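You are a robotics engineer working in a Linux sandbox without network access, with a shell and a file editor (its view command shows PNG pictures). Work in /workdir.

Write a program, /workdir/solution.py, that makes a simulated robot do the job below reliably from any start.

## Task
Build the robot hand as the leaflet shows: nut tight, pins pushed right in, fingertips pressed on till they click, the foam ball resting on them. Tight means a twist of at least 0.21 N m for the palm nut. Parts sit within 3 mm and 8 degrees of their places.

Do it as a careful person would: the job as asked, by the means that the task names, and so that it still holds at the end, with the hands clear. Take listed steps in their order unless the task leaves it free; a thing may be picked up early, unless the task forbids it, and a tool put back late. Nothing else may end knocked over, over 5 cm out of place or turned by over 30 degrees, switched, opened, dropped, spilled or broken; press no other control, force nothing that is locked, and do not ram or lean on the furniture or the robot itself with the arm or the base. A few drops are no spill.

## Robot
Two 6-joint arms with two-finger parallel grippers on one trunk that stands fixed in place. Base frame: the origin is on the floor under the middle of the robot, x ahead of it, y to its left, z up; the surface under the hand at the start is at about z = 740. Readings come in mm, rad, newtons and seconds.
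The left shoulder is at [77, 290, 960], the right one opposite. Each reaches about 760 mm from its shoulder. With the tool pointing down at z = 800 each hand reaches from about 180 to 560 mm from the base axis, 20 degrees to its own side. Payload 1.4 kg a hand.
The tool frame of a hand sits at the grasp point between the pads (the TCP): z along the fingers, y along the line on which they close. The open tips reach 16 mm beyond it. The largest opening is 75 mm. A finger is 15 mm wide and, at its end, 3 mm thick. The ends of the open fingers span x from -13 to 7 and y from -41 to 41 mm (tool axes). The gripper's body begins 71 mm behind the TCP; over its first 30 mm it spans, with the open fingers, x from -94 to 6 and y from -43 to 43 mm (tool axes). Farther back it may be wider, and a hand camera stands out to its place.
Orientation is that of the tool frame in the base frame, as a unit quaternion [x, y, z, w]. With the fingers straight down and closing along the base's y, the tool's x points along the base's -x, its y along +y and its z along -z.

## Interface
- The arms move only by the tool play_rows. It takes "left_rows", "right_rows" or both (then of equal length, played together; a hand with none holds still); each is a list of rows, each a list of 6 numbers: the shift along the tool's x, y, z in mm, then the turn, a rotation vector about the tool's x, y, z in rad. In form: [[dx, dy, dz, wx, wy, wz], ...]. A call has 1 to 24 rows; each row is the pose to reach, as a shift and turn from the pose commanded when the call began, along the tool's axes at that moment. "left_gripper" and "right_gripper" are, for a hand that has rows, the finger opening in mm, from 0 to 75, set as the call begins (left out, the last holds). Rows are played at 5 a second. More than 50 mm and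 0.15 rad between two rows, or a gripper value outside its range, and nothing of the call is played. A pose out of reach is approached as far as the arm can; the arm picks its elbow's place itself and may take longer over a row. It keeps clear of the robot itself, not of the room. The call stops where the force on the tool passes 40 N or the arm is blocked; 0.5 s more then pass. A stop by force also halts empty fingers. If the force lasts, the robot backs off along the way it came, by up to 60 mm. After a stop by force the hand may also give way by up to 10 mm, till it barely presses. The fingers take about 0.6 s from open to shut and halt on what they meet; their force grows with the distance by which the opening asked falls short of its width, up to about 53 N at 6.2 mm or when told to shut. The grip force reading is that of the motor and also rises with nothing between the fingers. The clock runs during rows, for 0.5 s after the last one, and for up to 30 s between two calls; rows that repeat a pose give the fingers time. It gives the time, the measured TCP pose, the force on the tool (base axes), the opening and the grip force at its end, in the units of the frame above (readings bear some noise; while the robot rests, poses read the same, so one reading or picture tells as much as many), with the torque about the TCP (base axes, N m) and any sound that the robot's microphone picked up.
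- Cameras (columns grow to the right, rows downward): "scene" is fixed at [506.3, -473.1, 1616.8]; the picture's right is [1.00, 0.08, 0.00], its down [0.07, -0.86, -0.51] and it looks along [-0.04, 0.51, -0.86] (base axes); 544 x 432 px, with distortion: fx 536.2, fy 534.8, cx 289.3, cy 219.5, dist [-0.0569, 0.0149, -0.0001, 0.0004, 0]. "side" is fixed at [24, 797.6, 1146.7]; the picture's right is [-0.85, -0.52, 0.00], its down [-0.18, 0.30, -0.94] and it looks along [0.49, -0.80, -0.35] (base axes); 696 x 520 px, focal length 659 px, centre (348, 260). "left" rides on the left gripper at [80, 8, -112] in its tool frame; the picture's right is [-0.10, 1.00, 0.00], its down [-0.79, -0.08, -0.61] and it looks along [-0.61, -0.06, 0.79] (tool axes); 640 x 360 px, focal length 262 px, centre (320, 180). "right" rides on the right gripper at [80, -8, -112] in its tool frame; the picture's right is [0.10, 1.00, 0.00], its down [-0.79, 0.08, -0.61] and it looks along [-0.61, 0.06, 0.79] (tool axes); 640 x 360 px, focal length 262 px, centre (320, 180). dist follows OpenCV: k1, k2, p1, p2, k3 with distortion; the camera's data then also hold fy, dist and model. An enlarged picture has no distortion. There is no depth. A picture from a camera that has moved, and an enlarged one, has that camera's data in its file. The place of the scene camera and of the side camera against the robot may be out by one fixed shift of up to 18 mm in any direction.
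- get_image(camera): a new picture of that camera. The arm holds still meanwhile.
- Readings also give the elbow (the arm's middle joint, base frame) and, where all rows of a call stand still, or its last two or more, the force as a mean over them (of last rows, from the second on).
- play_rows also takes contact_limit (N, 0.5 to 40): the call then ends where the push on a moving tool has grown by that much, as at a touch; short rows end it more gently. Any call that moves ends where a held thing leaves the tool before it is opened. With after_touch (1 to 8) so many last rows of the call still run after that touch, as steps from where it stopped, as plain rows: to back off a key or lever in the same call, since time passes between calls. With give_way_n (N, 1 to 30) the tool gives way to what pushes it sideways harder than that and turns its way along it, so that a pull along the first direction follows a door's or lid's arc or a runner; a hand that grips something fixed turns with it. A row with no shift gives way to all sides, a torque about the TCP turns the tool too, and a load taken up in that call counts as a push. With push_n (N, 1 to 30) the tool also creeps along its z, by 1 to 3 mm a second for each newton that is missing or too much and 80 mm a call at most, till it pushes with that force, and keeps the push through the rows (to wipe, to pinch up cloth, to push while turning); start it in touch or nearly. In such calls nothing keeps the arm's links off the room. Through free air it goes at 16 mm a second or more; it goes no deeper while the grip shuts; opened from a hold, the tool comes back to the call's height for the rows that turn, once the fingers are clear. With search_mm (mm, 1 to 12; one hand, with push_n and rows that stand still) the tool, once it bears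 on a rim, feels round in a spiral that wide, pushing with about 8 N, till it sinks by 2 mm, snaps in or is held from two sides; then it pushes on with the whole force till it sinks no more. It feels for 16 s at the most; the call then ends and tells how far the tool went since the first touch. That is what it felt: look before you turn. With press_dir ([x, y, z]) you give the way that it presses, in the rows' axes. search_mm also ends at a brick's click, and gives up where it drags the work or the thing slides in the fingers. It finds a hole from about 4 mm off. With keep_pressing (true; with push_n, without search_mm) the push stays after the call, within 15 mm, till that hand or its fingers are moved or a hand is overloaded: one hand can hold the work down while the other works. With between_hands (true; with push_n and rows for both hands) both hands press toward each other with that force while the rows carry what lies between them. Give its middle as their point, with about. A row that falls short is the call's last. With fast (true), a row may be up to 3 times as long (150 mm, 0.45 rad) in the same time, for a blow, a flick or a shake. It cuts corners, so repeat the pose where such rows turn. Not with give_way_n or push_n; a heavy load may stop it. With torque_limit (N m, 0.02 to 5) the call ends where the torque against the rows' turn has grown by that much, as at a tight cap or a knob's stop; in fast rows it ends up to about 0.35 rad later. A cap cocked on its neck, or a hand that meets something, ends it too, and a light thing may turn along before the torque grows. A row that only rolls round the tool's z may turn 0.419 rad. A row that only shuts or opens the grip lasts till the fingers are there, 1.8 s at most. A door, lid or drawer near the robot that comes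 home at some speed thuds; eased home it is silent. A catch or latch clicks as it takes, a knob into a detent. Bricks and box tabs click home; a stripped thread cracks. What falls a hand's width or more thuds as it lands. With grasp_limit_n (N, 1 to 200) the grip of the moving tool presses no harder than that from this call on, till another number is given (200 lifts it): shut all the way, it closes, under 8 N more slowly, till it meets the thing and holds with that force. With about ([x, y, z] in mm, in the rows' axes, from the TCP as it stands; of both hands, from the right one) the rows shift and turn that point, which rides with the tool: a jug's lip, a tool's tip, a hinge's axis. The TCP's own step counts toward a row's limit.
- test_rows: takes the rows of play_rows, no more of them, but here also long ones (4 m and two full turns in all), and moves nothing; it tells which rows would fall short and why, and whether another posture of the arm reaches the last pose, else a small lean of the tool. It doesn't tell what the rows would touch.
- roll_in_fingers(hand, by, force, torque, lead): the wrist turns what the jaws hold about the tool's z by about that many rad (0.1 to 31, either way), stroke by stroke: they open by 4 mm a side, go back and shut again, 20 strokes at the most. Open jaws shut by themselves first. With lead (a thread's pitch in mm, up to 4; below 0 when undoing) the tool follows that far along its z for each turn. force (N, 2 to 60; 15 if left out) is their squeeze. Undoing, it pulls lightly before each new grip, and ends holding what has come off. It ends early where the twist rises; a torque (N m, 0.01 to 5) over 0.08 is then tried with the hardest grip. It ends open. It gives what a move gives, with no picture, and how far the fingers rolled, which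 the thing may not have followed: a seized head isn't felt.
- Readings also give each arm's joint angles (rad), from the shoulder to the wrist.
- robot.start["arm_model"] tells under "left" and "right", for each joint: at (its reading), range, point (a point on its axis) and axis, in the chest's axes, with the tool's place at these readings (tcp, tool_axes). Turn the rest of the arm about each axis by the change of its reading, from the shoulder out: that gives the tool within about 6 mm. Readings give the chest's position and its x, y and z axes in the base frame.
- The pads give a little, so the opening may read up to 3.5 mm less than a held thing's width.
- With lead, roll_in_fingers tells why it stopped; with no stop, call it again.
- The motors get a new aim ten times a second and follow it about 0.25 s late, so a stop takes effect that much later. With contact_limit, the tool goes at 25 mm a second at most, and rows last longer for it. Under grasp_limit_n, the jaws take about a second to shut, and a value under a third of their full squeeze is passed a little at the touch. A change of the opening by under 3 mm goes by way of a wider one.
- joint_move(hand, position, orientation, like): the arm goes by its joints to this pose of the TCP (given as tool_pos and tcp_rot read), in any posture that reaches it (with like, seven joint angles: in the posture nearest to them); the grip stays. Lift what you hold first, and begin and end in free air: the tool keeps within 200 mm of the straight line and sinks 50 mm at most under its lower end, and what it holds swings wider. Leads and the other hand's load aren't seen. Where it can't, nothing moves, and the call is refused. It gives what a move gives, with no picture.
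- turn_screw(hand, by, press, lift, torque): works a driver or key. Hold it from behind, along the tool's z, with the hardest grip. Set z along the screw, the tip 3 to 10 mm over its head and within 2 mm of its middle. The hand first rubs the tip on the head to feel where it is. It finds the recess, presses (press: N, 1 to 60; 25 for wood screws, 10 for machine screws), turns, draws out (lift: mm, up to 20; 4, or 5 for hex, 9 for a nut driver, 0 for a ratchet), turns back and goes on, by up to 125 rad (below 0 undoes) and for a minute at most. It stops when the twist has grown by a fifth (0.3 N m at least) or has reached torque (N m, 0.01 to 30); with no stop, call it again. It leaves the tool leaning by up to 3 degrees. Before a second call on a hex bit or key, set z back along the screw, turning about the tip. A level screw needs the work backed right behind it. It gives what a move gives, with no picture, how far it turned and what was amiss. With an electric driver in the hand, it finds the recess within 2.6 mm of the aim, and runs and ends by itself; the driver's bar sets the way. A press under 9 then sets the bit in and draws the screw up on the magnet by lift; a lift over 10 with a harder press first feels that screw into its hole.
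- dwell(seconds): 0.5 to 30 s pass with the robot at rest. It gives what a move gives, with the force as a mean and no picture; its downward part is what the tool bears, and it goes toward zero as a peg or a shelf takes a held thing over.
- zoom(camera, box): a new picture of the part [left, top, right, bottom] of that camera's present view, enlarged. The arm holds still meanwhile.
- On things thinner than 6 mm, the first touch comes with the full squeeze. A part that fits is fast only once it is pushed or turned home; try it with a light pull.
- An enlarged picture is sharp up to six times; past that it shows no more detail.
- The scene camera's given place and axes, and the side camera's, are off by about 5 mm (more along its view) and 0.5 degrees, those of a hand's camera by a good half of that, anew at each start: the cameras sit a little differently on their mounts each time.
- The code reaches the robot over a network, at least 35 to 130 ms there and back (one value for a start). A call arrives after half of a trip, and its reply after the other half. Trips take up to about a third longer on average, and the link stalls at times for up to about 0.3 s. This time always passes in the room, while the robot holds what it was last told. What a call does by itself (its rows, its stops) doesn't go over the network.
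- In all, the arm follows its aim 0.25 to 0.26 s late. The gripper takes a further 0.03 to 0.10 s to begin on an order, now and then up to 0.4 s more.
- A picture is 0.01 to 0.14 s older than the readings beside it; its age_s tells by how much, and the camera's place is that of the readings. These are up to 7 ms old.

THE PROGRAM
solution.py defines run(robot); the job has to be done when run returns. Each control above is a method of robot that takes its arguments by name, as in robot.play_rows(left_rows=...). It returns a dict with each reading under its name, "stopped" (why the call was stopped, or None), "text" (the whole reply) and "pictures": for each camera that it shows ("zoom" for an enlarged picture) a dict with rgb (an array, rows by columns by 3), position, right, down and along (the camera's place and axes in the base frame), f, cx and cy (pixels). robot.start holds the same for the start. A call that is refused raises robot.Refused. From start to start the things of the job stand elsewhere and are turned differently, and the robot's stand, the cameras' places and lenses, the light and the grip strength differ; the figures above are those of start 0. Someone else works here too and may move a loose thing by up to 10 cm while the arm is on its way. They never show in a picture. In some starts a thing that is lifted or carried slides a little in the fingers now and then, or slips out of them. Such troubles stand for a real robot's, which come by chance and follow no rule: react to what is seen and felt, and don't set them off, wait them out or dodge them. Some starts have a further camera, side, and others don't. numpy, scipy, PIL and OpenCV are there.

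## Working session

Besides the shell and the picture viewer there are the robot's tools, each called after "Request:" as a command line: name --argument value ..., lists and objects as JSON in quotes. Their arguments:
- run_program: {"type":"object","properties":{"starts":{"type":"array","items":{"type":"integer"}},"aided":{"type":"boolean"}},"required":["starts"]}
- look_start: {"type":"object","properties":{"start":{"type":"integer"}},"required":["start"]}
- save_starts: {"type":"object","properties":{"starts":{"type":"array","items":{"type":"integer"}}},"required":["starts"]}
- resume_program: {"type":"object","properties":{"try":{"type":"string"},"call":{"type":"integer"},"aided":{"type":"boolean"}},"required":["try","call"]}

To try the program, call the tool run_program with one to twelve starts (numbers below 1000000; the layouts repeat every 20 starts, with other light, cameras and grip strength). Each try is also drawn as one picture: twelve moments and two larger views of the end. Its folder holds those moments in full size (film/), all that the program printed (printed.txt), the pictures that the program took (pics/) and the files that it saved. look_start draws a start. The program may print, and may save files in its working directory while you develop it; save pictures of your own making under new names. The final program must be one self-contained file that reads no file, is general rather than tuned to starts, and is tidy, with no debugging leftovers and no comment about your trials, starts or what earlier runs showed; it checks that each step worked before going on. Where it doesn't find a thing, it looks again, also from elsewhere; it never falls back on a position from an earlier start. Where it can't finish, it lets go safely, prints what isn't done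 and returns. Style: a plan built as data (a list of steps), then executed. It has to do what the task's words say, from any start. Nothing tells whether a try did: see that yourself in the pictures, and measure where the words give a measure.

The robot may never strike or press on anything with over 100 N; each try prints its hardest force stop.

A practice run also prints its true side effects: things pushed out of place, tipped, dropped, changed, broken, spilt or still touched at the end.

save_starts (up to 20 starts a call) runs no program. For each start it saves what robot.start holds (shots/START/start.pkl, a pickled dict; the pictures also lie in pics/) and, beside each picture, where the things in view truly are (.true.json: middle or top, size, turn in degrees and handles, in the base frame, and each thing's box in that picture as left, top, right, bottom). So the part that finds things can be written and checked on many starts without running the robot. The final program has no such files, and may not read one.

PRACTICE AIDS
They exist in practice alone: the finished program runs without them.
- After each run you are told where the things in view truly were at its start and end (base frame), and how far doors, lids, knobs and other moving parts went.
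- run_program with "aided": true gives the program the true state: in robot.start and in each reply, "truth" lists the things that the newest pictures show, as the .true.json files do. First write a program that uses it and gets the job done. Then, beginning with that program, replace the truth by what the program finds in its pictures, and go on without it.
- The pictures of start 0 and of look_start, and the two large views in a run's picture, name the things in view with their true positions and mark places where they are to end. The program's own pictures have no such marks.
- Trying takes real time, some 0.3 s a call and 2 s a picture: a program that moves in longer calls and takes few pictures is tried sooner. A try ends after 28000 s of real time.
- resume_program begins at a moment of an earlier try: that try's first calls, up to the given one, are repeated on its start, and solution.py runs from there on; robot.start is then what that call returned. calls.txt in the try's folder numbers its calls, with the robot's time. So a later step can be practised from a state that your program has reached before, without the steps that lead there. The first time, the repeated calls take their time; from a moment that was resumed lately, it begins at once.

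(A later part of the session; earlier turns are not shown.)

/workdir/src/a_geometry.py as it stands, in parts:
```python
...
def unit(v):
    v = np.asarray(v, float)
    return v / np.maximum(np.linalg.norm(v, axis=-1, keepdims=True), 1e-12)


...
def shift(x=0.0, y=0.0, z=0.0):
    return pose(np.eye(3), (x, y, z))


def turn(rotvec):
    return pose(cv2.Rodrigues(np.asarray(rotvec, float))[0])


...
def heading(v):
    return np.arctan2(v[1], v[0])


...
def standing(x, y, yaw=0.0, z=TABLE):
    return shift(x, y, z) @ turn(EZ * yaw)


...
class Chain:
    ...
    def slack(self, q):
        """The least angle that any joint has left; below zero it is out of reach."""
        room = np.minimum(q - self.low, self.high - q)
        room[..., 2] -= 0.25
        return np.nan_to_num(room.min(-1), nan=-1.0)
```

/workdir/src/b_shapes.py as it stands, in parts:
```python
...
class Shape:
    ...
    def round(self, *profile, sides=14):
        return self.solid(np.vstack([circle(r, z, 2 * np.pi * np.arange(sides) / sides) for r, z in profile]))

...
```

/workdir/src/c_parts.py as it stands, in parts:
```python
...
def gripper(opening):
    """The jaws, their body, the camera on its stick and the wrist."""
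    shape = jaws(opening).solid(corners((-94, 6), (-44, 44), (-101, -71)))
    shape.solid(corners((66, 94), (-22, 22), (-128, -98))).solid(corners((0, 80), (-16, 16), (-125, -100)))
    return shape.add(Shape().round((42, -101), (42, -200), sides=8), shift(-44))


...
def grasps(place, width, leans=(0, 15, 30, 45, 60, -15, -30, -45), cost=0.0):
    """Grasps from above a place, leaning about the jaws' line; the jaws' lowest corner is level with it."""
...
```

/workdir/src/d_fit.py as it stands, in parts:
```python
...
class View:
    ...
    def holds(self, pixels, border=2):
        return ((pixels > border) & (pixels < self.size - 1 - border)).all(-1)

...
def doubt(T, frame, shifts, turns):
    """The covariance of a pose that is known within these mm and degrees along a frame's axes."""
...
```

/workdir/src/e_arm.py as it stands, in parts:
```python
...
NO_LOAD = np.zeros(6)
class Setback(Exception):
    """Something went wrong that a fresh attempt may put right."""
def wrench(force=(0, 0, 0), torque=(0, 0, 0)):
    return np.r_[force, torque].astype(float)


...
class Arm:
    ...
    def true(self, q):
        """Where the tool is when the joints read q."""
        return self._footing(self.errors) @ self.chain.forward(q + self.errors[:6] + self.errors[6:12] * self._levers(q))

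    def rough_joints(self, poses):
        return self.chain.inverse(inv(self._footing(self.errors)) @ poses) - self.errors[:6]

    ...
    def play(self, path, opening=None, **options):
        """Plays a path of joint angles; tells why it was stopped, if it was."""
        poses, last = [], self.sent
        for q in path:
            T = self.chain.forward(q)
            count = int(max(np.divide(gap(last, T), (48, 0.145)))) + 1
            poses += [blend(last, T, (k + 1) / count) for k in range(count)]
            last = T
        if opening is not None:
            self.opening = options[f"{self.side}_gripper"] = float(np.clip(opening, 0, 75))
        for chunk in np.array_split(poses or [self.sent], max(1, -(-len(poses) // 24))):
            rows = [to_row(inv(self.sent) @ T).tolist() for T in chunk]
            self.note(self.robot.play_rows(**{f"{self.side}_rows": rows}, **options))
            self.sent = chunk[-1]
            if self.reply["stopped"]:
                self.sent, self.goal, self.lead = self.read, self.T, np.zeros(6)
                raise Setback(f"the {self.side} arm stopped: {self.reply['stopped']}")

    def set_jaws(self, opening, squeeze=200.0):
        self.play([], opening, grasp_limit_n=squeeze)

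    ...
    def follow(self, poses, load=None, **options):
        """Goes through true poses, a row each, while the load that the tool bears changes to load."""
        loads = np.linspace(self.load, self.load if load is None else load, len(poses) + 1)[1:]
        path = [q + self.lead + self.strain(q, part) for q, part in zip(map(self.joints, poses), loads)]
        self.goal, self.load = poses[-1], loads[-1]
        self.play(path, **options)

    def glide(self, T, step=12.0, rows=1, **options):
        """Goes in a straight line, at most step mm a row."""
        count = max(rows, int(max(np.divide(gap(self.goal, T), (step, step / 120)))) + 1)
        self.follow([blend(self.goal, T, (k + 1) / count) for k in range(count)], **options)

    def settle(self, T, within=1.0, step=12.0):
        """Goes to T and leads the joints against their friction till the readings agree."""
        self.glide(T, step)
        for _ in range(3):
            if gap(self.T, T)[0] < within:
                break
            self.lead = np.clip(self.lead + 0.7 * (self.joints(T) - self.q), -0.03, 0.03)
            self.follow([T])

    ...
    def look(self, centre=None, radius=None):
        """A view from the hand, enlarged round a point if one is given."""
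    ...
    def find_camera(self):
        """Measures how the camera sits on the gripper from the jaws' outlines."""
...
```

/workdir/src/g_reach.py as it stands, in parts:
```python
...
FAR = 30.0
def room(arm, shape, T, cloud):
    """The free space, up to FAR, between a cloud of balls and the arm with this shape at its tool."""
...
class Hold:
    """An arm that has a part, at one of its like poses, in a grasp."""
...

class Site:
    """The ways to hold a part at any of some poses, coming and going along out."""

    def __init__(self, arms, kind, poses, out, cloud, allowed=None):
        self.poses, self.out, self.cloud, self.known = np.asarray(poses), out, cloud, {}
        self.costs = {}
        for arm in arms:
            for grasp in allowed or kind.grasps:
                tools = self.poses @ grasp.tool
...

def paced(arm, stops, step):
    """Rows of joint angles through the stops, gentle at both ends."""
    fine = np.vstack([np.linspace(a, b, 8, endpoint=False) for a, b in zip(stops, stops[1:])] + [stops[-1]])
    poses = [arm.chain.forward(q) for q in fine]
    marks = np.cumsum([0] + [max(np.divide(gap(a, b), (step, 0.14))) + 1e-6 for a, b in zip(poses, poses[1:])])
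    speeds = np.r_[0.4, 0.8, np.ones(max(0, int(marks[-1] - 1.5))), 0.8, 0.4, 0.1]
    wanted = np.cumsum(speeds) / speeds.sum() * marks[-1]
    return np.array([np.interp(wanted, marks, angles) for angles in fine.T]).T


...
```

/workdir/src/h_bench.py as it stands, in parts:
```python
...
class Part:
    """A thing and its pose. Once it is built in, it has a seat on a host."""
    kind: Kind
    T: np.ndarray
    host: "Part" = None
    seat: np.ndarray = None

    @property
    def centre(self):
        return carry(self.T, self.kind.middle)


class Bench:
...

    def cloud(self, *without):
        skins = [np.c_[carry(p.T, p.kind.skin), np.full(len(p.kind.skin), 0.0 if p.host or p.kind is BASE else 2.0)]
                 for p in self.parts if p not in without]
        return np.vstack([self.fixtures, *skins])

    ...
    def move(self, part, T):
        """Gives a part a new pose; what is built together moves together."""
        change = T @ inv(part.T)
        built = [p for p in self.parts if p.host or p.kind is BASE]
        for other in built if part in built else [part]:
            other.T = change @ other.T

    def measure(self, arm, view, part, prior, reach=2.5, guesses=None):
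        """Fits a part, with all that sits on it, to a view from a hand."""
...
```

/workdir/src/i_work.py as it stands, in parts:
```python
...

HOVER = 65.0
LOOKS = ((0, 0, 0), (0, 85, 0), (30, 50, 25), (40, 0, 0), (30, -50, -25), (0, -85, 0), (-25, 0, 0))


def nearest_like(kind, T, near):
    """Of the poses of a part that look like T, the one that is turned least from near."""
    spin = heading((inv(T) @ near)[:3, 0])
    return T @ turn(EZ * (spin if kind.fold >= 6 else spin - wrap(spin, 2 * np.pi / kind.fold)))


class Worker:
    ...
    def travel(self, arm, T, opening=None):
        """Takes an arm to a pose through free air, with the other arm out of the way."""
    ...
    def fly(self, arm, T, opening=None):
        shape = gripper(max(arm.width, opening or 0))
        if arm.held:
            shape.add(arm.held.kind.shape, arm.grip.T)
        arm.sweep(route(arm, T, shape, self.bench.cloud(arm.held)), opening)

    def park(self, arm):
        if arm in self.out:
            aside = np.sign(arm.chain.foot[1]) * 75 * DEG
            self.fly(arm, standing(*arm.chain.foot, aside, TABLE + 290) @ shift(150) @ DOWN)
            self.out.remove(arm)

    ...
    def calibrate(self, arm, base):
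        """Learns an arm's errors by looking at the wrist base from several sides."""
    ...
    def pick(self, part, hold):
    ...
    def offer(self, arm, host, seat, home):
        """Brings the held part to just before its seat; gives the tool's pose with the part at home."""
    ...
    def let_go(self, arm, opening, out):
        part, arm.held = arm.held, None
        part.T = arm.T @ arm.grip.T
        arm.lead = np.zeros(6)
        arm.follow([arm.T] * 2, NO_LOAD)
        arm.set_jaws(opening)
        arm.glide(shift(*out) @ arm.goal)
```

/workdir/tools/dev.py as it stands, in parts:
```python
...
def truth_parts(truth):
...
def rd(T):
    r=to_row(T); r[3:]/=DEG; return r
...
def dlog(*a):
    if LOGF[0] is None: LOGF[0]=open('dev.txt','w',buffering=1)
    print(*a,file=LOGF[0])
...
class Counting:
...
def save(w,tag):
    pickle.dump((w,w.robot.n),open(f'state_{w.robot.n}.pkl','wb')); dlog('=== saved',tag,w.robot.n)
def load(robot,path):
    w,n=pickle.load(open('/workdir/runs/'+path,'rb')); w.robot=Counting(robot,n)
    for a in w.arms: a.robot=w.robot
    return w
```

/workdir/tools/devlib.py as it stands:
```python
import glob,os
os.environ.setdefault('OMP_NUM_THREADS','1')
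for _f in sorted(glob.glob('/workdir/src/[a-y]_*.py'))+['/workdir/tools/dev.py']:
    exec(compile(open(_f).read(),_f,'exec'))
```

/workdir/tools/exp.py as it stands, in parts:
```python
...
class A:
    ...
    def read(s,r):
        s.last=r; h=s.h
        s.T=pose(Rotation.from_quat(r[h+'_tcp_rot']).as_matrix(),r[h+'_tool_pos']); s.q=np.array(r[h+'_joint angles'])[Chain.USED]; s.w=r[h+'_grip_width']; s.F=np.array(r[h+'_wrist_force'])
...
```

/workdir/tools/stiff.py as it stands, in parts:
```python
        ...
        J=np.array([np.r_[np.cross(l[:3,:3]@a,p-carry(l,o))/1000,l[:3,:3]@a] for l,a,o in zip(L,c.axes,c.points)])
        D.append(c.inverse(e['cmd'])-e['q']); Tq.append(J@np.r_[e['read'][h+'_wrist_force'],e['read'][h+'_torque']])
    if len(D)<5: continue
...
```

```bash
cd /workdir && export OMP_NUM_THREADS=1 && cat > tools/feas.py <<'E'
import sys; sys.path.insert(0,'/workdir/tools')
from devlib import *
class Rb:
    def __init__(s,k): s.start=pickle.load(open(f'/workdir/shots/{k}/start.pkl','rb'))
import json,glob
def truth(k):
    seen={}
    for f in glob.glob(f'/workdir/shots/{k}/pics/*.true.json'):
        d=json.load(open(f)); d=d if isinstance(d,list) else d.get('things',d)
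        for t in d:
            c=t.get('centre',t.get('middle')); t['centre']=c; t['yaw']=t.get('yaw',t.get('turn')); seen[t['name'],tuple(c)]=t
    return sorted(seen.values(),key=lambda t:'base' not in t['name'])
def table(arms,kind,poses,out):
    return np.array([[np.where(np.minimum(a.slack(poses@g.tool),a.slack(poses@shift(z=out)@g.tool))>0.05,g.cost,np.inf) for g in kind.grasps] for a in arms]).reshape(-1,*poses.shape[:-2])
if __name__=='__main__':
  G=np.array([(x,y,a) for x in range(240,520,20) for y in range(-200,300,20) for a in range(0,120,10)]); C=np.array([standing(x,y,a*DEG) for x,y,a in G])
  S=np.array([turn(EZ*k*THIRD)@shift(53,0,79) for k in range(3)]); w=Worker(Rb(0))
  tf=table(w.arms,FINGER,C[:,None]@S,40); tn=table(w.arms,NUT,C[:,None]@np.array([shift(z=79)@t for t in NUT.turns]),30)[[0,8]]; nut=(np.isfinite(tn).sum(-1)>=12).any(0)
  for k in range(20):
    ps=truth_parts(truth(k)); fs=np.array([p.T for p in ps if p.kind is FINGER]); pk=table(w.arms,FINGER,fs,40)
    m=np.maximum(pk[:,None,:,None],tf[:,:,None,:]).min(0)
    import itertools
    c=np.min([m[:,[0,1,2],list(p)].sum(1) for p in itertools.permutations(range(3))],0); c[~nut]=np.inf
    d=np.min([np.linalg.norm(G[:,:2]-p.centre[:2],axis=1)-p.kind.radius for p in ps[1:]],0); ok=np.isfinite(c)
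    i=np.argmin(np.where(d>75,c,np.inf)+1e-4*np.linalg.norm(G[:,:2]-ps[0].T[:2,3],axis=1))
    print(k,len(ps),'base',ps[0].T[:2,3],'lean L',np.sqrt(pk[:16].min(0))/DEG,'R',np.sqrt(pk[16:].min(0))/DEG,'ok',ok.sum(),'free',(ok&(d>75)).sum(),G[i],round(c[i],2))
E
python tools/feas.py
```

```text
0 16 base [560.  70.] lean L [60. inf inf] R [15. 15. 15.] ok 967 free 5 [440 -20   0] 1.64
1 16 base [464.  92.] lean L [60. 60. inf] R [0. 0. 0.] ok 1345 free 523 [240  20  60] 0.0
2 16 base [423. 139.] lean L [inf inf inf] R [30. 15. 15.] ok 51 free 8 [280  80  60] 0.41
3 16 base [521.  89.] lean L [60. 60. inf] R [30. 30. 15.] ok 967 free 18 [240 -20   0] 1.44
4 16 base [353. 124.] lean L [45. 60. inf] R [30. 30. 30.] ok 940 free 250 [340 120   0] 1.17
5 16 base [571. -15.] lean L [inf inf inf] R [15. 15. 15.] ok 51 free 14 [280  80  60] 0.21
6 16 base [476. 118.] lean L [45. 60. inf] R [45. 45. 30.] ok 940 free 100 [380 100   0] 1.51
7 16 base [251. 153.] lean L [15. 15. 30.] R [45. 30. 15.] ok 1513 free 265 [260 120   0] 0.21
8 16 base [455. 145.] lean L [30. 30. 45.] R [15. 15.  0.] ok 1504 free 23 [ 240 -200   10] 0.14
9 16 base [338. 146.] lean L [30. 45. 45.] R [45. 30. 30.] ok 1107 free 384 [320 140   0] 0.82
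10 16 base [517.  78.] lean L [60. 60. inf] R [30. 15. 15.] ok 967 free 86 [ 240 -160   40] 0.41
11 16 base [500.  45.] lean L [45. 60. inf] R [15. 15. 15.] ok 1121 free 76 [240  20  60] 0.21
12 16 base [493. 264.] lean L [30. 45. inf] R [15. 15. 15.] ok 1288 free 173 [ 320 -140   30] 0.21
13 16 base [502. 104.] lean L [15. inf inf] R [15. 15. 15.] ok 1399 free 55 [340 -40   0] 0.21
14 16 base [363. 145.] lean L [15. 45. 60.] R [45. 30. 30.] ok 1307 free 364 [320 140   0] 0.62
15 16 base [504. 109.] lean L [45. 45. 60.] R [15. 15.  0.] ok 1332 free 293 [240 100  60] 0.14
16 16 base [345. 163.] lean L [45. 45. 60.] R [45. 30. 30.] ok 940 free 310 [320 140   0] 1.17
17 16 base [516. -12.] lean L [60. inf inf] R [15. 15.  0.] ok 1165 free 95 [280  60  60] 0.14
18 16 base [380. 134.] lean L [45. inf inf] R [30. 30. 30.] ok 940 free 410 [340 120   0] 1.17
19 16 base [371. 275.] lean L [15. 30. 45.] R [15. 15.  0.] ok 1701 free 257 [320 -80   0] 0.14
```

```bash
cd /workdir && export OMP_NUM_THREADS=1 && python - <<'E'
p='/workdir/src/g_reach.py'; s=open(p).read()
a=s.index('class Site:'); b=s.index('def paced')
s=s[:a]+'''def efforts(ways, poses, out):
    """How awkward each (arm, grasp) is with a part at each pose, coming and going along out."""
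    table = []
    for arm, grasp in ways:
        tools = poses @ grasp.tool
        q = arm.rough_joints(tools)
        tools[..., :3, 3] += out
        slack = np.minimum(arm.chain.slack(q), arm.slack(tools))
        bend = ((q - (arm.chain.low + arm.chain.high) / 2)[..., 4:] ** 2) @ (0.2, 0.03)
        square = np.abs((tools[..., :3, 1] * unit(out)).sum(-1)) < 0.2
        cost = grasp.cost / 2 + 8 * np.maximum(0.25 - slack, 0) ** 2 + bend
        table.append(np.where(square & (slack > 0.03), cost, np.inf))
    return np.array(table)


class Site:
    """The holds on a part at any of some poses, for each (arm, grasp)."""

    def __init__(self, ways, poses, out, cloud):
        self.ways, self.poses, self.out, self.cloud = ways, poses, out, cloud
        self.efforts, self.known = efforts(ways, poses, out), {}

    def best(self, way):
        """The best hold of a way that leaves room, or None."""
        if way not in self.known:
            self.known[way] = None
            for k in np.argsort(self.efforts[way]):
                if self.efforts[way, k] < self.cost(way):
                    self._try(way, k)
        return self.known[way]

    def cost(self, way):
        return self.best(way).cost if self.best(way) else np.inf

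    def _try(self, way, k):
        arm, grasp = self.ways[way]
        for play, penalty in ((20, 0), (9, 0.15)):
            shape, free = gripper(grasp.width + play), FAR
            for share in (0, 0.25, 0.55, 1):
                if free > 1:
                    free = min(free, room(arm, shape, shift(*self.out * share) @ self.poses[k] @ grasp.tool, self.cloud))
            cost = self.efforts[way, k] + penalty + 0.03 * max(7 - free, 0) ** 2
            if free > 1 and cost < self.cost(way):
                self.known[way] = Hold(arm, grasp, self.poses[k], grasp.width + play, cost)
            if free > 5:
                break


def transfer(source, target):
    """The least cost of taking a part from one site to another in one grasp, and the two holds."""
    bounds = source.efforts.min(1) + target.efforts.min(1)
    found = np.inf, None, None
    for way in np.argsort(bounds):
        if bounds[way] < found[0] and source.best(way) and source.cost(way) + target.cost(way) < found[0]:
            found = source.cost(way) + target.cost(way), source.best(way), target.best(way)
    return found


def relay(source, target, stops, extra):
    """The like for a way over one of the stops, where the grasp or the arm changes; gives the first leg."""
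    between = efforts(source.ways, stops, source.out).min(2)
    bounds = extra + sum((between.T + [site.cost(way) for way in range(len(site.ways))]).min(1) for site in (source, target))
    found = np.inf, None, None
    for tries, k in enumerate(np.argsort(bounds)[:60]):
        if bounds[k] + 0.02 * tries >= found[0]:
            break
        stop = Site(source.ways, stops[k], source.out, source.cloud)
        first, take, leave = transfer(source, stop)
        if first + transfer(stop, target)[0] + extra[k] < found[0]:
            found = first + transfer(stop, target)[0] + extra[k], take, leave
    return found


'''+s[b:]
open(p,'w').write(s)

p='/workdir/src/e_arm.py'; s=open(p).read()
s=s.replace('''            if self.reply["stopped"]:
                self.sent, self.goal, self.lead = self.read, self.T, np.zeros(6)
                raise Setback(f"the {self.side} arm stopped: {self.reply['stopped']}")
''','''            if self.reply["stopped"] or "out of reach" in self.reply["text"]:
                self.sent, self.goal, self.lead, self.load = self.read, self.T, np.zeros(6), NO_LOAD
                if "torque_limit" not in options:
                    raise Setback(f"the {self.side} arm {self.reply['stopped'] or 'fell short'}")
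                return
''').replace('"""Plays a path of joint angles; tells why it was stopped, if it was."""','"""Plays a path of joint angles. Any stop but one on torque is a setback."""')
open(p,'w').write(s)

p='/workdir/src/i_work.py'; s=open(p).read()
s=s.replace('''            aside = np.sign(arm.chain.foot[1]) * 75 * DEG
            self.fly(arm, standing(*arm.chain.foot, aside, TABLE + 290) @ shift(150) @ DOWN)
''','''            aside = np.sign(arm.chain.foot[1]) * 80 * DEG
            self.fly(arm, standing(*arm.chain.foot, aside, TABLE + 290) @ shift(220) @ turn(-EY * 25 * DEG) @ DOWN)
''')
s+='''
    def screw(self, arm, tool):
        """Turns the held nut down, stroke by stroke, till it takes a twist of TIGHT more than running free."""
        axis = shift(*(tool @ arm.grip.T)[:3, 3])

        def at(angle, height):
            return shift(z=height) @ axis @ turn(EZ * angle) @ inv(axis) @ tool

        def twist():
            return arm.reply[f"{arm.side}_torque"][2]

        cloud, shape, ends = self.bench.cloud(*self.bench.built, arm.held), gripper(36), []
        for way in (8 * DEG, -8 * DEG):
            end = 0.0
            while arm.slack(at(end + way, 4)) > 0.08 and room(arm, shape, at(end + way, 0), cloud) > 8:
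                end += way
            ends.append(end)
        angle, height, idle = 0.0, THREAD, []
        arm.glide(at(0, height), 2.5, load=wrench(-EZ * 3))
        for _ in range(int(1.6 * THREAD / PITCH * 2 * np.pi / max(ends[0] - ends[1], 1)) + 2):
            stroke = np.linspace(angle, ends[1], int((angle - ends[1]) / 0.14) + 2)
            heights = np.maximum(height - (angle - stroke) * PITCH / (2 * np.pi), 0)
            arm.follow([at(a, h) for a, h in zip(stroke, heights)], wrench(-EZ * 2), torque_limit=0.2)
            height, free = heights[-1], np.median(idle or [0.05])
            if arm.reply["stopped"] or twist() > free + 0.1:
                for _ in range(12):
                    if twist() > free + TIGHT:
                        return
                    further = axis @ turn(-EZ * 3 * DEG) @ inv(axis) @ arm.goal
                    if arm.slack(further) > 0.02:
                        arm.follow([further] * 2)
            else:
                idle.append(twist())
            arm.follow([arm.T], NO_LOAD)
            arm.set_jaws(36)
            angle = heading((arm.T @ inv(at(np.mean(ends), 0)))[:3, 0]) + np.mean(ends)
            arm.follow([at(a, height + 0.5) for a in np.linspace(angle, ends[0], int((ends[0] - angle) / 0.14) + 2)])
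            arm.settle(arm.goal, 1.5)
            arm.set_jaws(0)
            angle = ends[0]
        raise Setback("the nut does not get tight")
'''
s=s.replace('HOVER = 65.0\n','HOVER = 65.0\nTHREAD, PITCH, TIGHT = 8.0, 1.25, 0.3\n')
open(p,'w').write(s)
p='/workdir/src/h_bench.py'; s=open(p).read()
s=s.replace('''    def cloud(self''','''    @property
    def built(self):
        return [p for p in self.parts if p.host or p.kind is BASE]

    def cloud(self''').replace('''        built = [p for p in self.parts if p.host or p.kind is BASE]
        for other in built if part in built else [part]:''','''        for other in self.built if part in self.built else [part]:''')
open(p,'w').write(s)
p='/workdir/src/e_arm.py'; s=open(p).read()
s=s.replace('''        self.glide(T, step)
        for _ in range(3):''','''        if T is not self.goal:
            self.glide(T, step)
        for _ in range(3):''')
open(p,'w').write(s)
E
cat > tools/put.py <<'E'
from devlib import *
def show(arm,T,tag): dlog(tag,(arm.T[:3,3]-T[:3,3]),arm.reply[arm.side+'_wrist_force'],arm.reply[arm.side+'_torque'],arm.width)
def take(w,kind,host,seat,arms,part=None,allowed=None):
    b=w.bench
    part=part or min((p for p in b.parts if p.kind is kind and not p.host),key=lambda p:p.T[0,3])
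    ways=[(a,g) for a in arms for g in allowed or kind.grasps]
    for _ in range(5):
        cl=b.cloud(part); home=host.T@seat; t=time.time()
        src,tg=Site(ways,part.T@kind.turns,EZ*HOVER,cl),Site(ways,home@kind.turns,home[:3,2]*(kind.depth+30),cl)
        cost,a,c=transfer(src,tg); direct=True
        if cost>1.5 and kind is not FINGER:
            G=np.array([(x,y) for x in range(280,500,30) for y in range(-250,400,30)],float); d=np.linalg.norm(G[:,None]-cl[::5,:2],axis=2).min(1); G=G[d>kind.radius+25]
            stops=np.array([standing(*g,y)@kind.rests[0]@kind.turns for g in G for y in (np.arange(12)*30*DEG if kind.fold<24 else [0])])
            r=relay(src,tg,stops,np.zeros(len(stops)))
            if r[0]+1<cost: cost,a,c=r; direct=False
        dlog(kind.name,a.arm.side,direct,round(a.cost,2),round(c.cost,2),kind.grasps.index(a.grasp),round(time.time()-t,1),'s'); arm=a.arm
        try: w.pick(part,a)
        except Setback as e:
            dlog(e); w.robot.get_image(camera='scene')
            ps=[p for p in truth_parts(w.robot.truth) if p.kind is kind]; part.T=min(ps,key=lambda p:gap(p.T,part.T)[0]).T; continue
        if direct: break
        T=c.T@inv(arm.grip.T); w.travel(arm,shift(z=HOVER)@T); arm.settle(shift(z=6)@T); arm.glide(shift(z=-1.5)@T,3); w.let_go(arm,c.opening,EZ*HOVER)
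    dlog('width',arm.width); T=w.offer(arm,host,seat,c.T)
    return part,arm,T,home[:3,2],c
def check(w,arm,part,host,seat):
    b=w.bench; kind=part.kind
    view=arm.look(part.centre,max(45,kind.radius)); g=b.measure(arm,view,host,Fit(host.T,doubt(host.T,host.T,2,.5))); b.move(host,g.T); T=nearest_like(kind,g.T@seat,part.T)
    f=b.measure(arm,view,part,Fit(T,doubt(T,T,(.3,.3,5),(.5,.5,3))),6); part.T=f.T
    dlog(kind.name,'seated',rd(inv(T)@f.T),round(f.score,2))
    part.host,part.seat,part.T=host,seat,host.T@seat
def put(w,kind,host,seat,push,arms,**k):
    part,arm,T,up,c=take(w,kind,host,seat,arms,**k)
    show(arm,T,'before')
    for h in (kind.depth-4,kind.depth/2-3,-2):
        arm.glide(shift(*up*h)@T,step=2.5); show(arm,T,h)
    for F in push:
        arm.glide(arm.goal,rows=3,load=wrench(-up*F)); show(arm,T,f'F{F}')
    w.let_go(arm,c.opening,up*40); check(w,arm,part,host,seat); save(w,kind.name)
    return part
E
cat > solution.py <<'E'
import sys; sys.path.insert(0,'/workdir/tools')
from put import *
def run(robot):
    robot=Counting(robot); w=Worker(robot); b=w.bench; b.parts=truth_parts(robot.start['truth']); L,R=w.arms
    base=b.parts[0]; L.find_camera(); R.find_camera(); w.calibrate(R,base); w.calibrate(L,base)
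    for k in range(3): put(w,MOTOR,base,turn(EZ*k*THIRD)@shift(23,0,30),(4,),[L])
    plate=put(w,PLATE,base,shift(z=72),(3,),[L])
    part,arm,T,up,c=take(w,NUT,plate,shift(z=7.2),[L],allowed=NUT.grasps[:1]); w.screw(arm,T); show(arm,T,'tight'); w.let_go(arm,36,up*40); check(w,arm,part,plate,shift(z=7.2)); save(w,'nut')
    seats=[turn(EZ*k*THIRD)@shift(53,0,7.2) for k in range(3)]; fingers=[]
    ways=[(a,g) for a in w.arms for g in FINGER.grasps]; fs=[p for p in b.parts if p.kind is FINGER]; import itertools
    C=np.array([[transfer(Site(ways,p.T[None],EZ*HOVER,b.cloud(p)),Site(ways,(plate.T@s)[None],EZ*54,b.cloud(p)))[0] for p in fs] for s in seats]); dlog(C)
    perm=min(itertools.permutations(range(3)),key=lambda p:np.minimum(C,9)[[0,1,2],list(p)].sum())
    ks=[k for k in range(3) if np.isfinite(C[k,perm[k]])]
    for k in ks: fingers.append(put(w,FINGER,plate,seats[k],(4,8,12,0,-4,3),w.arms,part=fs[perm[k]]))
    for k in ks: put(w,PIN,plate,turn(EZ*k*THIRD)@shift(53,-14.5,21)@turn(EX*90*DEG),(2,4,6,8),w.arms)
    for f in fingers: put(w,TIP,f,shift(-31.2,0,87.24),(3,6,9,12,15,18),w.arms)
    put(w,BALL,plate,shift(z=107),(),w.arms)
E
```

```text
(no output)
```

Request:
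run_program --starts '[4,9,14,16]' --aided true

```text
start 4: the program crashed; ended at 560 s after 372 calls; force stops 0; side effects: bh pin is still touched; picture: runs/012_start4/film.png
truly, at the start (base frame, mm): wrist base middle [353.0, 124.0, 787.0], turned 102.0 degrees; palm plate middle [491.0, 371.0, 755.0], turned 117.0 degrees; finger motor middle [416.0, 241.0, 764.0], turned 164.0 degrees; robot finger middle [562.0, -21.0, 795.0], turned 11.0 degrees; knuckle pin middle [320.0, 9.0, 748.0], turned -76.0 degrees; finger motor middle [296.0, 371.0, 764.0], turned -61.0 degrees; robot finger middle [573.0, -80.0, 795.0], turned 11.0 degrees; knuckle pin middle [379.0, -36.0, 748.0], turned -89.0 degrees; finger motor middle [612.0, 396.0, 764.0], turned -89.0 degrees; robot finger middle [584.0, -139.0, 795.0], turned 11.0 degrees; knuckle pin middle [345.0, -98.0, 748.0], turned -94.0 degrees; small foam ball middle [479.0, -163.0, 765.0], turned 101.0 degrees; fingertip middle [475.0, 87.0, 750.0], turned 110.0 degrees; fingertip middle [456.0, -17.0, 750.0], turned -66.0 degrees; fingertip middle [492.0, -77.0, 750.0], turned 79.0 degrees; palm nut middle [507.0, 184.0, 747.0], turned 173.0 degrees
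truly, at the end (base frame, mm): wrist base middle [357.0, 128.0, 787.0], turned 107.0 degrees; palm plate middle [347.0, 124.0, 827.0], turned 107.0 degrees; finger motor middle [374.0, 112.0, 794.0], turned 145.0 degrees; robot finger middle [388.0, 98.0, 867.0], turned -43.0 degrees; knuckle pin middle [389.0, 84.0, 832.0], turned -48.0 degrees; finger motor middle [335.0, 120.0, 794.0], turned -77.0 degrees; robot finger middle [573.0, -80.0, 795.0], turned 11.0 degrees; knuckle pin middle [379.0, -36.0, 748.0], turned -89.0 degrees; finger motor middle [362.0, 150.0, 794.0], turned 76.0 degrees; robot finger middle [367.0, 168.0, 867.0], turned 77.0 degrees; knuckle pin middle [413.0, 167.0, 830.0], turned 73.0 degrees; small foam ball middle [479.0, -163.0, 765.0], turned 101.0 degrees; fingertip middle [475.0, 87.0, 750.0], turned 110.0 degrees; fingertip middle [456.0, -17.0, 750.0], turned -66.0 degrees; fingertip middle [492.0, -77.0, 750.0], turned 79.0 degrees; palm nut middle [357.0, 128.0, 827.0], turned 132.0 degrees
Traceback (most recent call last):
  File "solution.py", line 15, in run
    for k in ks: put(w,PIN,plate,turn(EZ*k*THIRD)@shift(53,-14.5,21)@turn(EX*90*DEG),(2,4,6,8),w.arms)
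                 ~~~^^^^^^^^^^^^^^^^^^^^^^^^^^^^^^^^^^^^^^^^^^^^^^^^^^^^^^^^^^^^^^^^^^^^^^^^^^^^^^^^^^
  File "/workdir/tools/put.py", line 32, in put
    part,arm,T,up,c=take(w,kind,host,seat,arms,**k)
                    ~~~~^^^^^^^^^^^^^^^^^^^^^^^^^^^
  File "/workdir/tools/put.py", line 23, in take
    dlog('width',arm.width); T=w.offer(arm,host,seat,c.T)
                               ~~~~~~~^^^^^^^^^^^^^^^^^^^
  File "/workdir/src/i_work.py", line 127, in offer
    home = self.gauge(arm, host, seat, False)
  File "/workdir/src/i_work.py", line 116, in gauge
    raise Setback(f"the {kind.name} or its seat is not to be seen")
devlib.Setback: the pin or its seat is not to be seen

start 9: the program crashed; ended at 480 s after 341 calls; force stops 0; side effects: bh finger is still touched; picture: runs/012_start9/film.png
truly, at the start (base frame, mm): wrist base middle [338.0, 146.0, 787.0], turned 147.0 degrees; palm plate middle [386.0, 508.0, 755.0], turned 149.0 degrees; finger motor middle [486.0, 98.0, 764.0], turned 40.0 degrees; robot finger middle [569.0, 37.0, 795.0], turned -1.0 degrees; knuckle pin middle [373.0, 29.0, 748.0], turned -101.0 degrees; finger motor middle [596.0, 145.0, 764.0], turned -131.0 degrees; robot finger middle [568.0, -23.0, 795.0], turned -1.0 degrees; knuckle pin middle [326.0, -21.0, 748.0], turned -121.0 degrees; finger motor middle [496.0, 298.0, 764.0], turned -61.0 degrees; robot finger middle [567.0, -83.0, 795.0], turned -1.0 degrees; knuckle pin middle [374.0, -108.0, 748.0], turned -101.0 degrees; small foam ball middle [422.0, -286.0, 765.0], turned -38.0 degrees; fingertip middle [508.0, 144.0, 750.0], turned -98.0 degrees; fingertip middle [441.0, -12.0, 750.0], turned -75.0 degrees; fingertip middle [489.0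, -45.0, 750.0], turned -164.0 degrees; palm nut middle [521.0, 196.0, 747.0], turned 28.0 degrees
truly, at the end (base frame, mm): wrist base middle [338.0, 145.0, 787.0], turned 147.0 degrees; palm plate middle [333.0, 136.0, 827.0], turned 147.0 degrees; finger motor middle [326.0, 126.0, 794.0], turned -85.0 degrees; robot finger middle [315.0, 109.0, 867.0], turned -123.0 degrees; knuckle pin middle [373.0, 29.0, 748.0], turned -101.0 degrees; finger motor middle [328.0, 166.0, 794.0], turned 178.0 degrees; robot finger middle [381.0, 142.0, 867.0], turned -3.0 degrees; knuckle pin middle [326.0, -21.0, 748.0], turned -121.0 degrees; finger motor middle [361.0, 144.0, 794.0], turned -77.0 degrees; robot finger middle [309.0, 197.0, 905.0], turned 118.0 degrees; knuckle pin middle [374.0, -108.0, 748.0], turned -101.0 degrees; small foam ball middle [422.0, -286.0, 765.0], turned -38.0 degrees; fingertip middle [508.0, 144.0, 750.0], turned -98.0 degrees; fingertip middle [441.0, -12.0, 750.0], turned -75.0 degrees; fingertip middle [489.0, -45.0, 750.0], turned -164.0 degrees; palm nut middle [338.0, 145.0, 827.0], turned -6.0 degrees
Traceback (most recent call last):
  File "solution.py", line 14, in run
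    for k in ks: fingers.append(put(w,FINGER,plate,seats[k],(4,8,12,0,-4,3),w.arms,part=fs[perm[k]]))
                                ~~~^^^^^^^^^^^^^^^^^^^^^^^^^^^^^^^^^^^^^^^^^^^^^^^^^^^^^^^^^^^^^^^^^
  File "/workdir/tools/put.py", line 32, in put
    part,arm,T,up,c=take(w,kind,host,seat,arms,**k)
                    ~~~~^^^^^^^^^^^^^^^^^^^^^^^^^^^
  File "/workdir/tools/put.py", line 23, in take
    dlog('width',arm.width); T=w.offer(arm,host,seat,c.T)
                               ~~~~~~~^^^^^^^^^^^^^^^^^^^
  File "/workdir/src/i_work.py", line 127, in offer
    home = self.gauge(arm, host, seat, False)
  File "/workdir/src/i_work.py", line 116, in gauge
    raise Setback(f"the {kind.name} or its seat is not to be seen")
devlib.Setback: the finger or its seat is not to be seen

start 14: the program crashed; ended at 526 s after 356 calls; force stops 0; side effects: bh pin is still touched; picture: runs/012_start14/film.png
truly, at the start (base frame, mm): wrist base middle [363.0, 145.0, 787.0], turned 104.0 degrees; palm plate middle [560.0, 486.0, 755.0], turned 95.0 degrees; finger motor middle [423.0, 366.0, 764.0], turned 37.0 degrees; robot finger middle [544.0, 82.0, 795.0], turned 24.0 degrees; knuckle pin middle [336.0, 24.0, 748.0], turned -72.0 degrees; finger motor middle [321.0, 433.0, 764.0], turned -163.0 degrees; robot finger middle [568.0, 27.0, 795.0], turned 24.0 degrees; knuckle pin middle [408.0, 21.0, 748.0], turned -107.0 degrees; finger motor middle [402.0, 461.0, 764.0], turned -170.0 degrees; robot finger middle [593.0, -28.0, 795.0], turned 24.0 degrees; knuckle pin middle [317.0, -88.0, 748.0], turned -66.0 degrees; small foam ball middle [350.0, -274.0, 765.0], turned 68.0 degrees; fingertip middle [469.0, -6.0, 750.0], turned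 -109.0 degrees; fingertip middle [422.0, -39.0, 750.0], turned -101.0 degrees; fingertip middle [481.0, -125.0, 750.0], turned -32.0 degrees; palm nut middle [506.0, 304.0, 747.0], turned 147.0 degrees
truly, at the end (base frame, mm): wrist base middle [368.0, 147.0, 787.0], turned 109.0 degrees; palm plate middle [369.0, 158.0, 827.0], turned -11.0 degrees; finger motor middle [372.0, 170.0, 794.0], turned 88.0 degrees; robot finger middle [401.0, 119.0, 868.0], turned -41.0 degrees; knuckle pin middle [418.0, 192.0, 828.0], turned 77.0 degrees; finger motor middle [346.0, 139.0, 794.0], turned 175.0 degrees; robot finger middle [568.0, 27.0, 795.0], turned 24.0 degrees; knuckle pin middle [408.0, 21.0, 748.0], turned -107.0 degrees; finger motor middle [385.0, 132.0, 794.0], turned 135.0 degrees; robot finger middle [376.0, 189.0, 867.0], turned 79.0 degrees; knuckle pin middle [400.0, 105.0, 833.0], turned -47.0 degrees; small foam ball middle [350.0, -274.0, 765.0], turned 68.0 degrees; fingertip middle [469.0, -6.0, 750.0], turned -109.0 degrees; fingertip middle [422.0, -39.0, 750.0], turned -101.0 degrees; fingertip middle [481.0, -125.0, 750.0], turned -32.0 degrees; palm nut middle [368.0, 147.0, 827.0], turned 79.0 degrees
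Traceback (most recent call last):
  File "solution.py", line 15, in run
    for k in ks: put(w,PIN,plate,turn(EZ*k*THIRD)@shift(53,-14.5,21)@turn(EX*90*DEG),(2,4,6,8),w.arms)
                 ~~~^^^^^^^^^^^^^^^^^^^^^^^^^^^^^^^^^^^^^^^^^^^^^^^^^^^^^^^^^^^^^^^^^^^^^^^^^^^^^^^^^^
  File "/workdir/tools/put.py", line 32, in put
    part,arm,T,up,c=take(w,kind,host,seat,arms,**k)
                    ~~~~^^^^^^^^^^^^^^^^^^^^^^^^^^^
  File "/workdir/tools/put.py", line 23, in take
    dlog('width',arm.width); T=w.offer(arm,host,seat,c.T)
                               ~~~~~~~^^^^^^^^^^^^^^^^^^^
  File "/workdir/src/i_work.py", line 127, in offer
    home = self.gauge(arm, host, seat, False)
  File "/workdir/src/i_work.py", line 116, in gauge
    raise Setback(f"the {kind.name} or its seat is not to be seen")
devlib.Setback: the pin or its seat is not to be seen

start 16: the program crashed; ended at 465 s after 317 calls; force stops 0; side effects: none; picture: runs/012_start16/film.png
truly, at the start (base frame, mm): wrist base middle [345.0, 163.0, 787.0], turned -72.0 degrees; palm plate middle [441.0, 337.0, 755.0], turned 84.0 degrees; finger motor middle [597.0, 222.0, 764.0], turned -175.0 degrees; robot finger middle [587.0, 1.0, 795.0], turned -9.0 degrees; knuckle pin middle [317.0, 31.0, 748.0], turned -81.0 degrees; finger motor middle [325.0, 368.0, 764.0], turned 52.0 degrees; robot finger middle [578.0, -59.0, 795.0], turned -9.0 degrees; knuckle pin middle [427.0, -75.0, 748.0], turned -96.0 degrees; finger motor middle [524.0, 131.0, 764.0], turned 78.0 degrees; robot finger middle [568.0, -118.0, 795.0], turned -9.0 degrees; knuckle pin middle [335.0, -17.0, 748.0], turned -115.0 degrees; small foam ball middle [479.0, -151.0, 766.0], turned -95.0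 degrees; fingertip middle [432.0, 27.0, 750.0], turned 174.0 degrees; fingertip middle [481.0, 77.0, 750.0], turned -74.0 degrees; fingertip middle [442.0, -6.0, 750.0], turned 88.0 degrees; palm nut middle [542.0, 451.0, 747.0], turned 39.0 degrees
truly, at the end (base frame, mm): wrist base middle [345.0, 163.0, 787.0], turned -72.0 degrees; palm plate middle [338.0, 170.0, 827.0], turned 49.0 degrees; finger motor middle [341.0, 140.0, 794.0], turned 103.0 degrees; robot finger middle [337.0, 120.0, 867.0], turned -101.0 degrees; knuckle pin middle [317.0, 31.0, 748.0], turned -81.0 degrees; finger motor middle [367.0, 170.0, 794.0], turned 40.0 degrees; robot finger middle [578.0, -59.0, 795.0], turned -9.0 degrees; knuckle pin middle [427.0, -75.0, 748.0], turned -96.0 degrees; finger motor middle [328.0, 178.0, 794.0], turned 62.0 degrees; robot finger middle [386.0, 177.0, 867.0], turned 19.0 degrees; knuckle pin middle [335.0, -17.0, 748.0], turned -115.0 degrees; small foam ball middle [479.0, -151.0, 766.0], turned -95.0 degrees; fingertip middle [432.0, 27.0, 750.0], turned 174.0 degrees; fingertip middle [481.0, 77.0, 750.0], turned -74.0 degrees; fingertip middle [442.0, -6.0, 750.0], turned 88.0 degrees; palm nut middle [345.0, 163.0, 827.0], turned -86.0 degrees
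Traceback (most recent call last):
  File "solution.py", line 15, in run
    for k in ks: put(w,PIN,plate,turn(EZ*k*THIRD)@shift(53,-14.5,21)@turn(EX*90*DEG),(2,4,6,8),w.arms)
                 ~~~^^^^^^^^^^^^^^^^^^^^^^^^^^^^^^^^^^^^^^^^^^^^^^^^^^^^^^^^^^^^^^^^^^^^^^^^^^^^^^^^^^
  File "/workdir/tools/put.py", line 32, in put
    part,arm,T,up,c=take(w,kind,host,seat,arms,**k)
                    ~~~~^^^^^^^^^^^^^^^^^^^^^^^^^^^
  File "/workdir/tools/put.py", line 23, in take
    dlog('width',arm.width); T=w.offer(arm,host,seat,c.T)
                               ~~~~~~~^^^^^^^^^^^^^^^^^^^
  File "/workdir/src/i_work.py", line 122, in offer
    kind = arm.held.kind
           ^^^^^^^^^^^^^
AttributeError: 'NoneType' object has no attribute 'kind'
```

```bash
cd /workdir; grep -h -e call -e saved -e tight runs/012*/dev.txt | cut -c1-250 | head -70
```

```text
=== saved motor 68
=== saved motor 90
=== saved motor 112
=== saved palm plate 136
   call 219 play_rows stopped in row 14 (left hand): the torque grew by the amount asked; the commanded pose is now the measured one {'stopped in row 14 (left hand)': 'the torque grew by the amount asked; the commanded pose is now the measured one'}
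   call 233 play_rows stopped in row 3 (left hand): the torque grew by the amount asked; the commanded pose is now the measured one {'stopped in row 3 (left hand)': 'the torque grew by the amount asked; the commanded pose is now the measured one'}
tight [0.8 0.7 0.3] [-1.5, -0.3, 0.4] [0.0, -0.28, 0.4] 26.2
=== saved nut 239
=== saved finger 270
=== saved finger 308
=== saved pin 338
=== saved motor 65
=== saved motor 89
=== saved motor 110
=== saved palm plate 139
   call 224 play_rows stopped in row 11 (left hand): the torque grew by the amount asked; the commanded pose is now the measured one {'stopped in row 11 (left hand)': 'the torque grew by the amount asked; the commanded pose is now the measured one'}
tight [-2.5 -2.9  1. ] [-2.4, -1.0, 0.9] [0.17, -0.05, 0.41] 25.9
=== saved nut 231
=== saved finger 263
=== saved finger 297
   call 300 play_rows None {'left hand out of reach, approached as far as the arm can': "row 2 (row 2: the arm would meet the robot's body; short by 12.0 mm and 0.0 rad)"}
   call 304 play_rows None {'left hand out of reach, approached as far as the arm can': "row 1 (row 1: the arm would meet the robot's body; short by 4.0 mm and 0.0 rad)"}
   call 308 play_rows None {'left hand out of reach, approached as far as the arm can': "row 1 (row 1: the arm would meet the robot's body; short by 5.0 mm and 0.0 rad)"}
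   call 312 play_rows None {'left hand out of reach, approached as far as the arm can': "row 2 (row 2: the arm would meet the robot's body; short by 12.0 mm and 0.0 rad)"}
   call 316 play_rows None {'left hand out of reach, approached as far as the arm can': "row 1 (row 1: the arm would meet the robot's body; short by 5.0 mm and 0.0 rad)"}
=== saved motor 66
=== saved motor 88
=== saved motor 119
=== saved palm plate 141
   call 222 play_rows stopped in row 13 (left hand): the torque grew by the amount asked; the commanded pose is now the measured one {'stopped in row 13 (left hand)': 'the torque grew by the amount asked; the commanded pose is now the measured one'}
tight [-1.9  1.2  0.3] [-0.5, -2.2, 0.4] [0.18, 0.13, 0.34] 26.2
=== saved nut 228
=== saved finger 263
=== saved finger 299
=== saved pin 330
=== saved motor 74
=== saved motor 104
=== saved motor 138
=== saved palm plate 161
   call 244 play_rows stopped in row 12 (left hand): the torque grew by the amount asked; the commanded pose is now the measured one {'stopped in row 12 (left hand)': 'the torque grew by the amount asked; the commanded pose is now the measured one'}
tight [ 2.9  2.6 -0.2] [0.0, -1.7, 0.4] [0.1, 0.16, 0.35] 26.7
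=== saved nut 254
=== saved finger 288
=== saved finger 321
```

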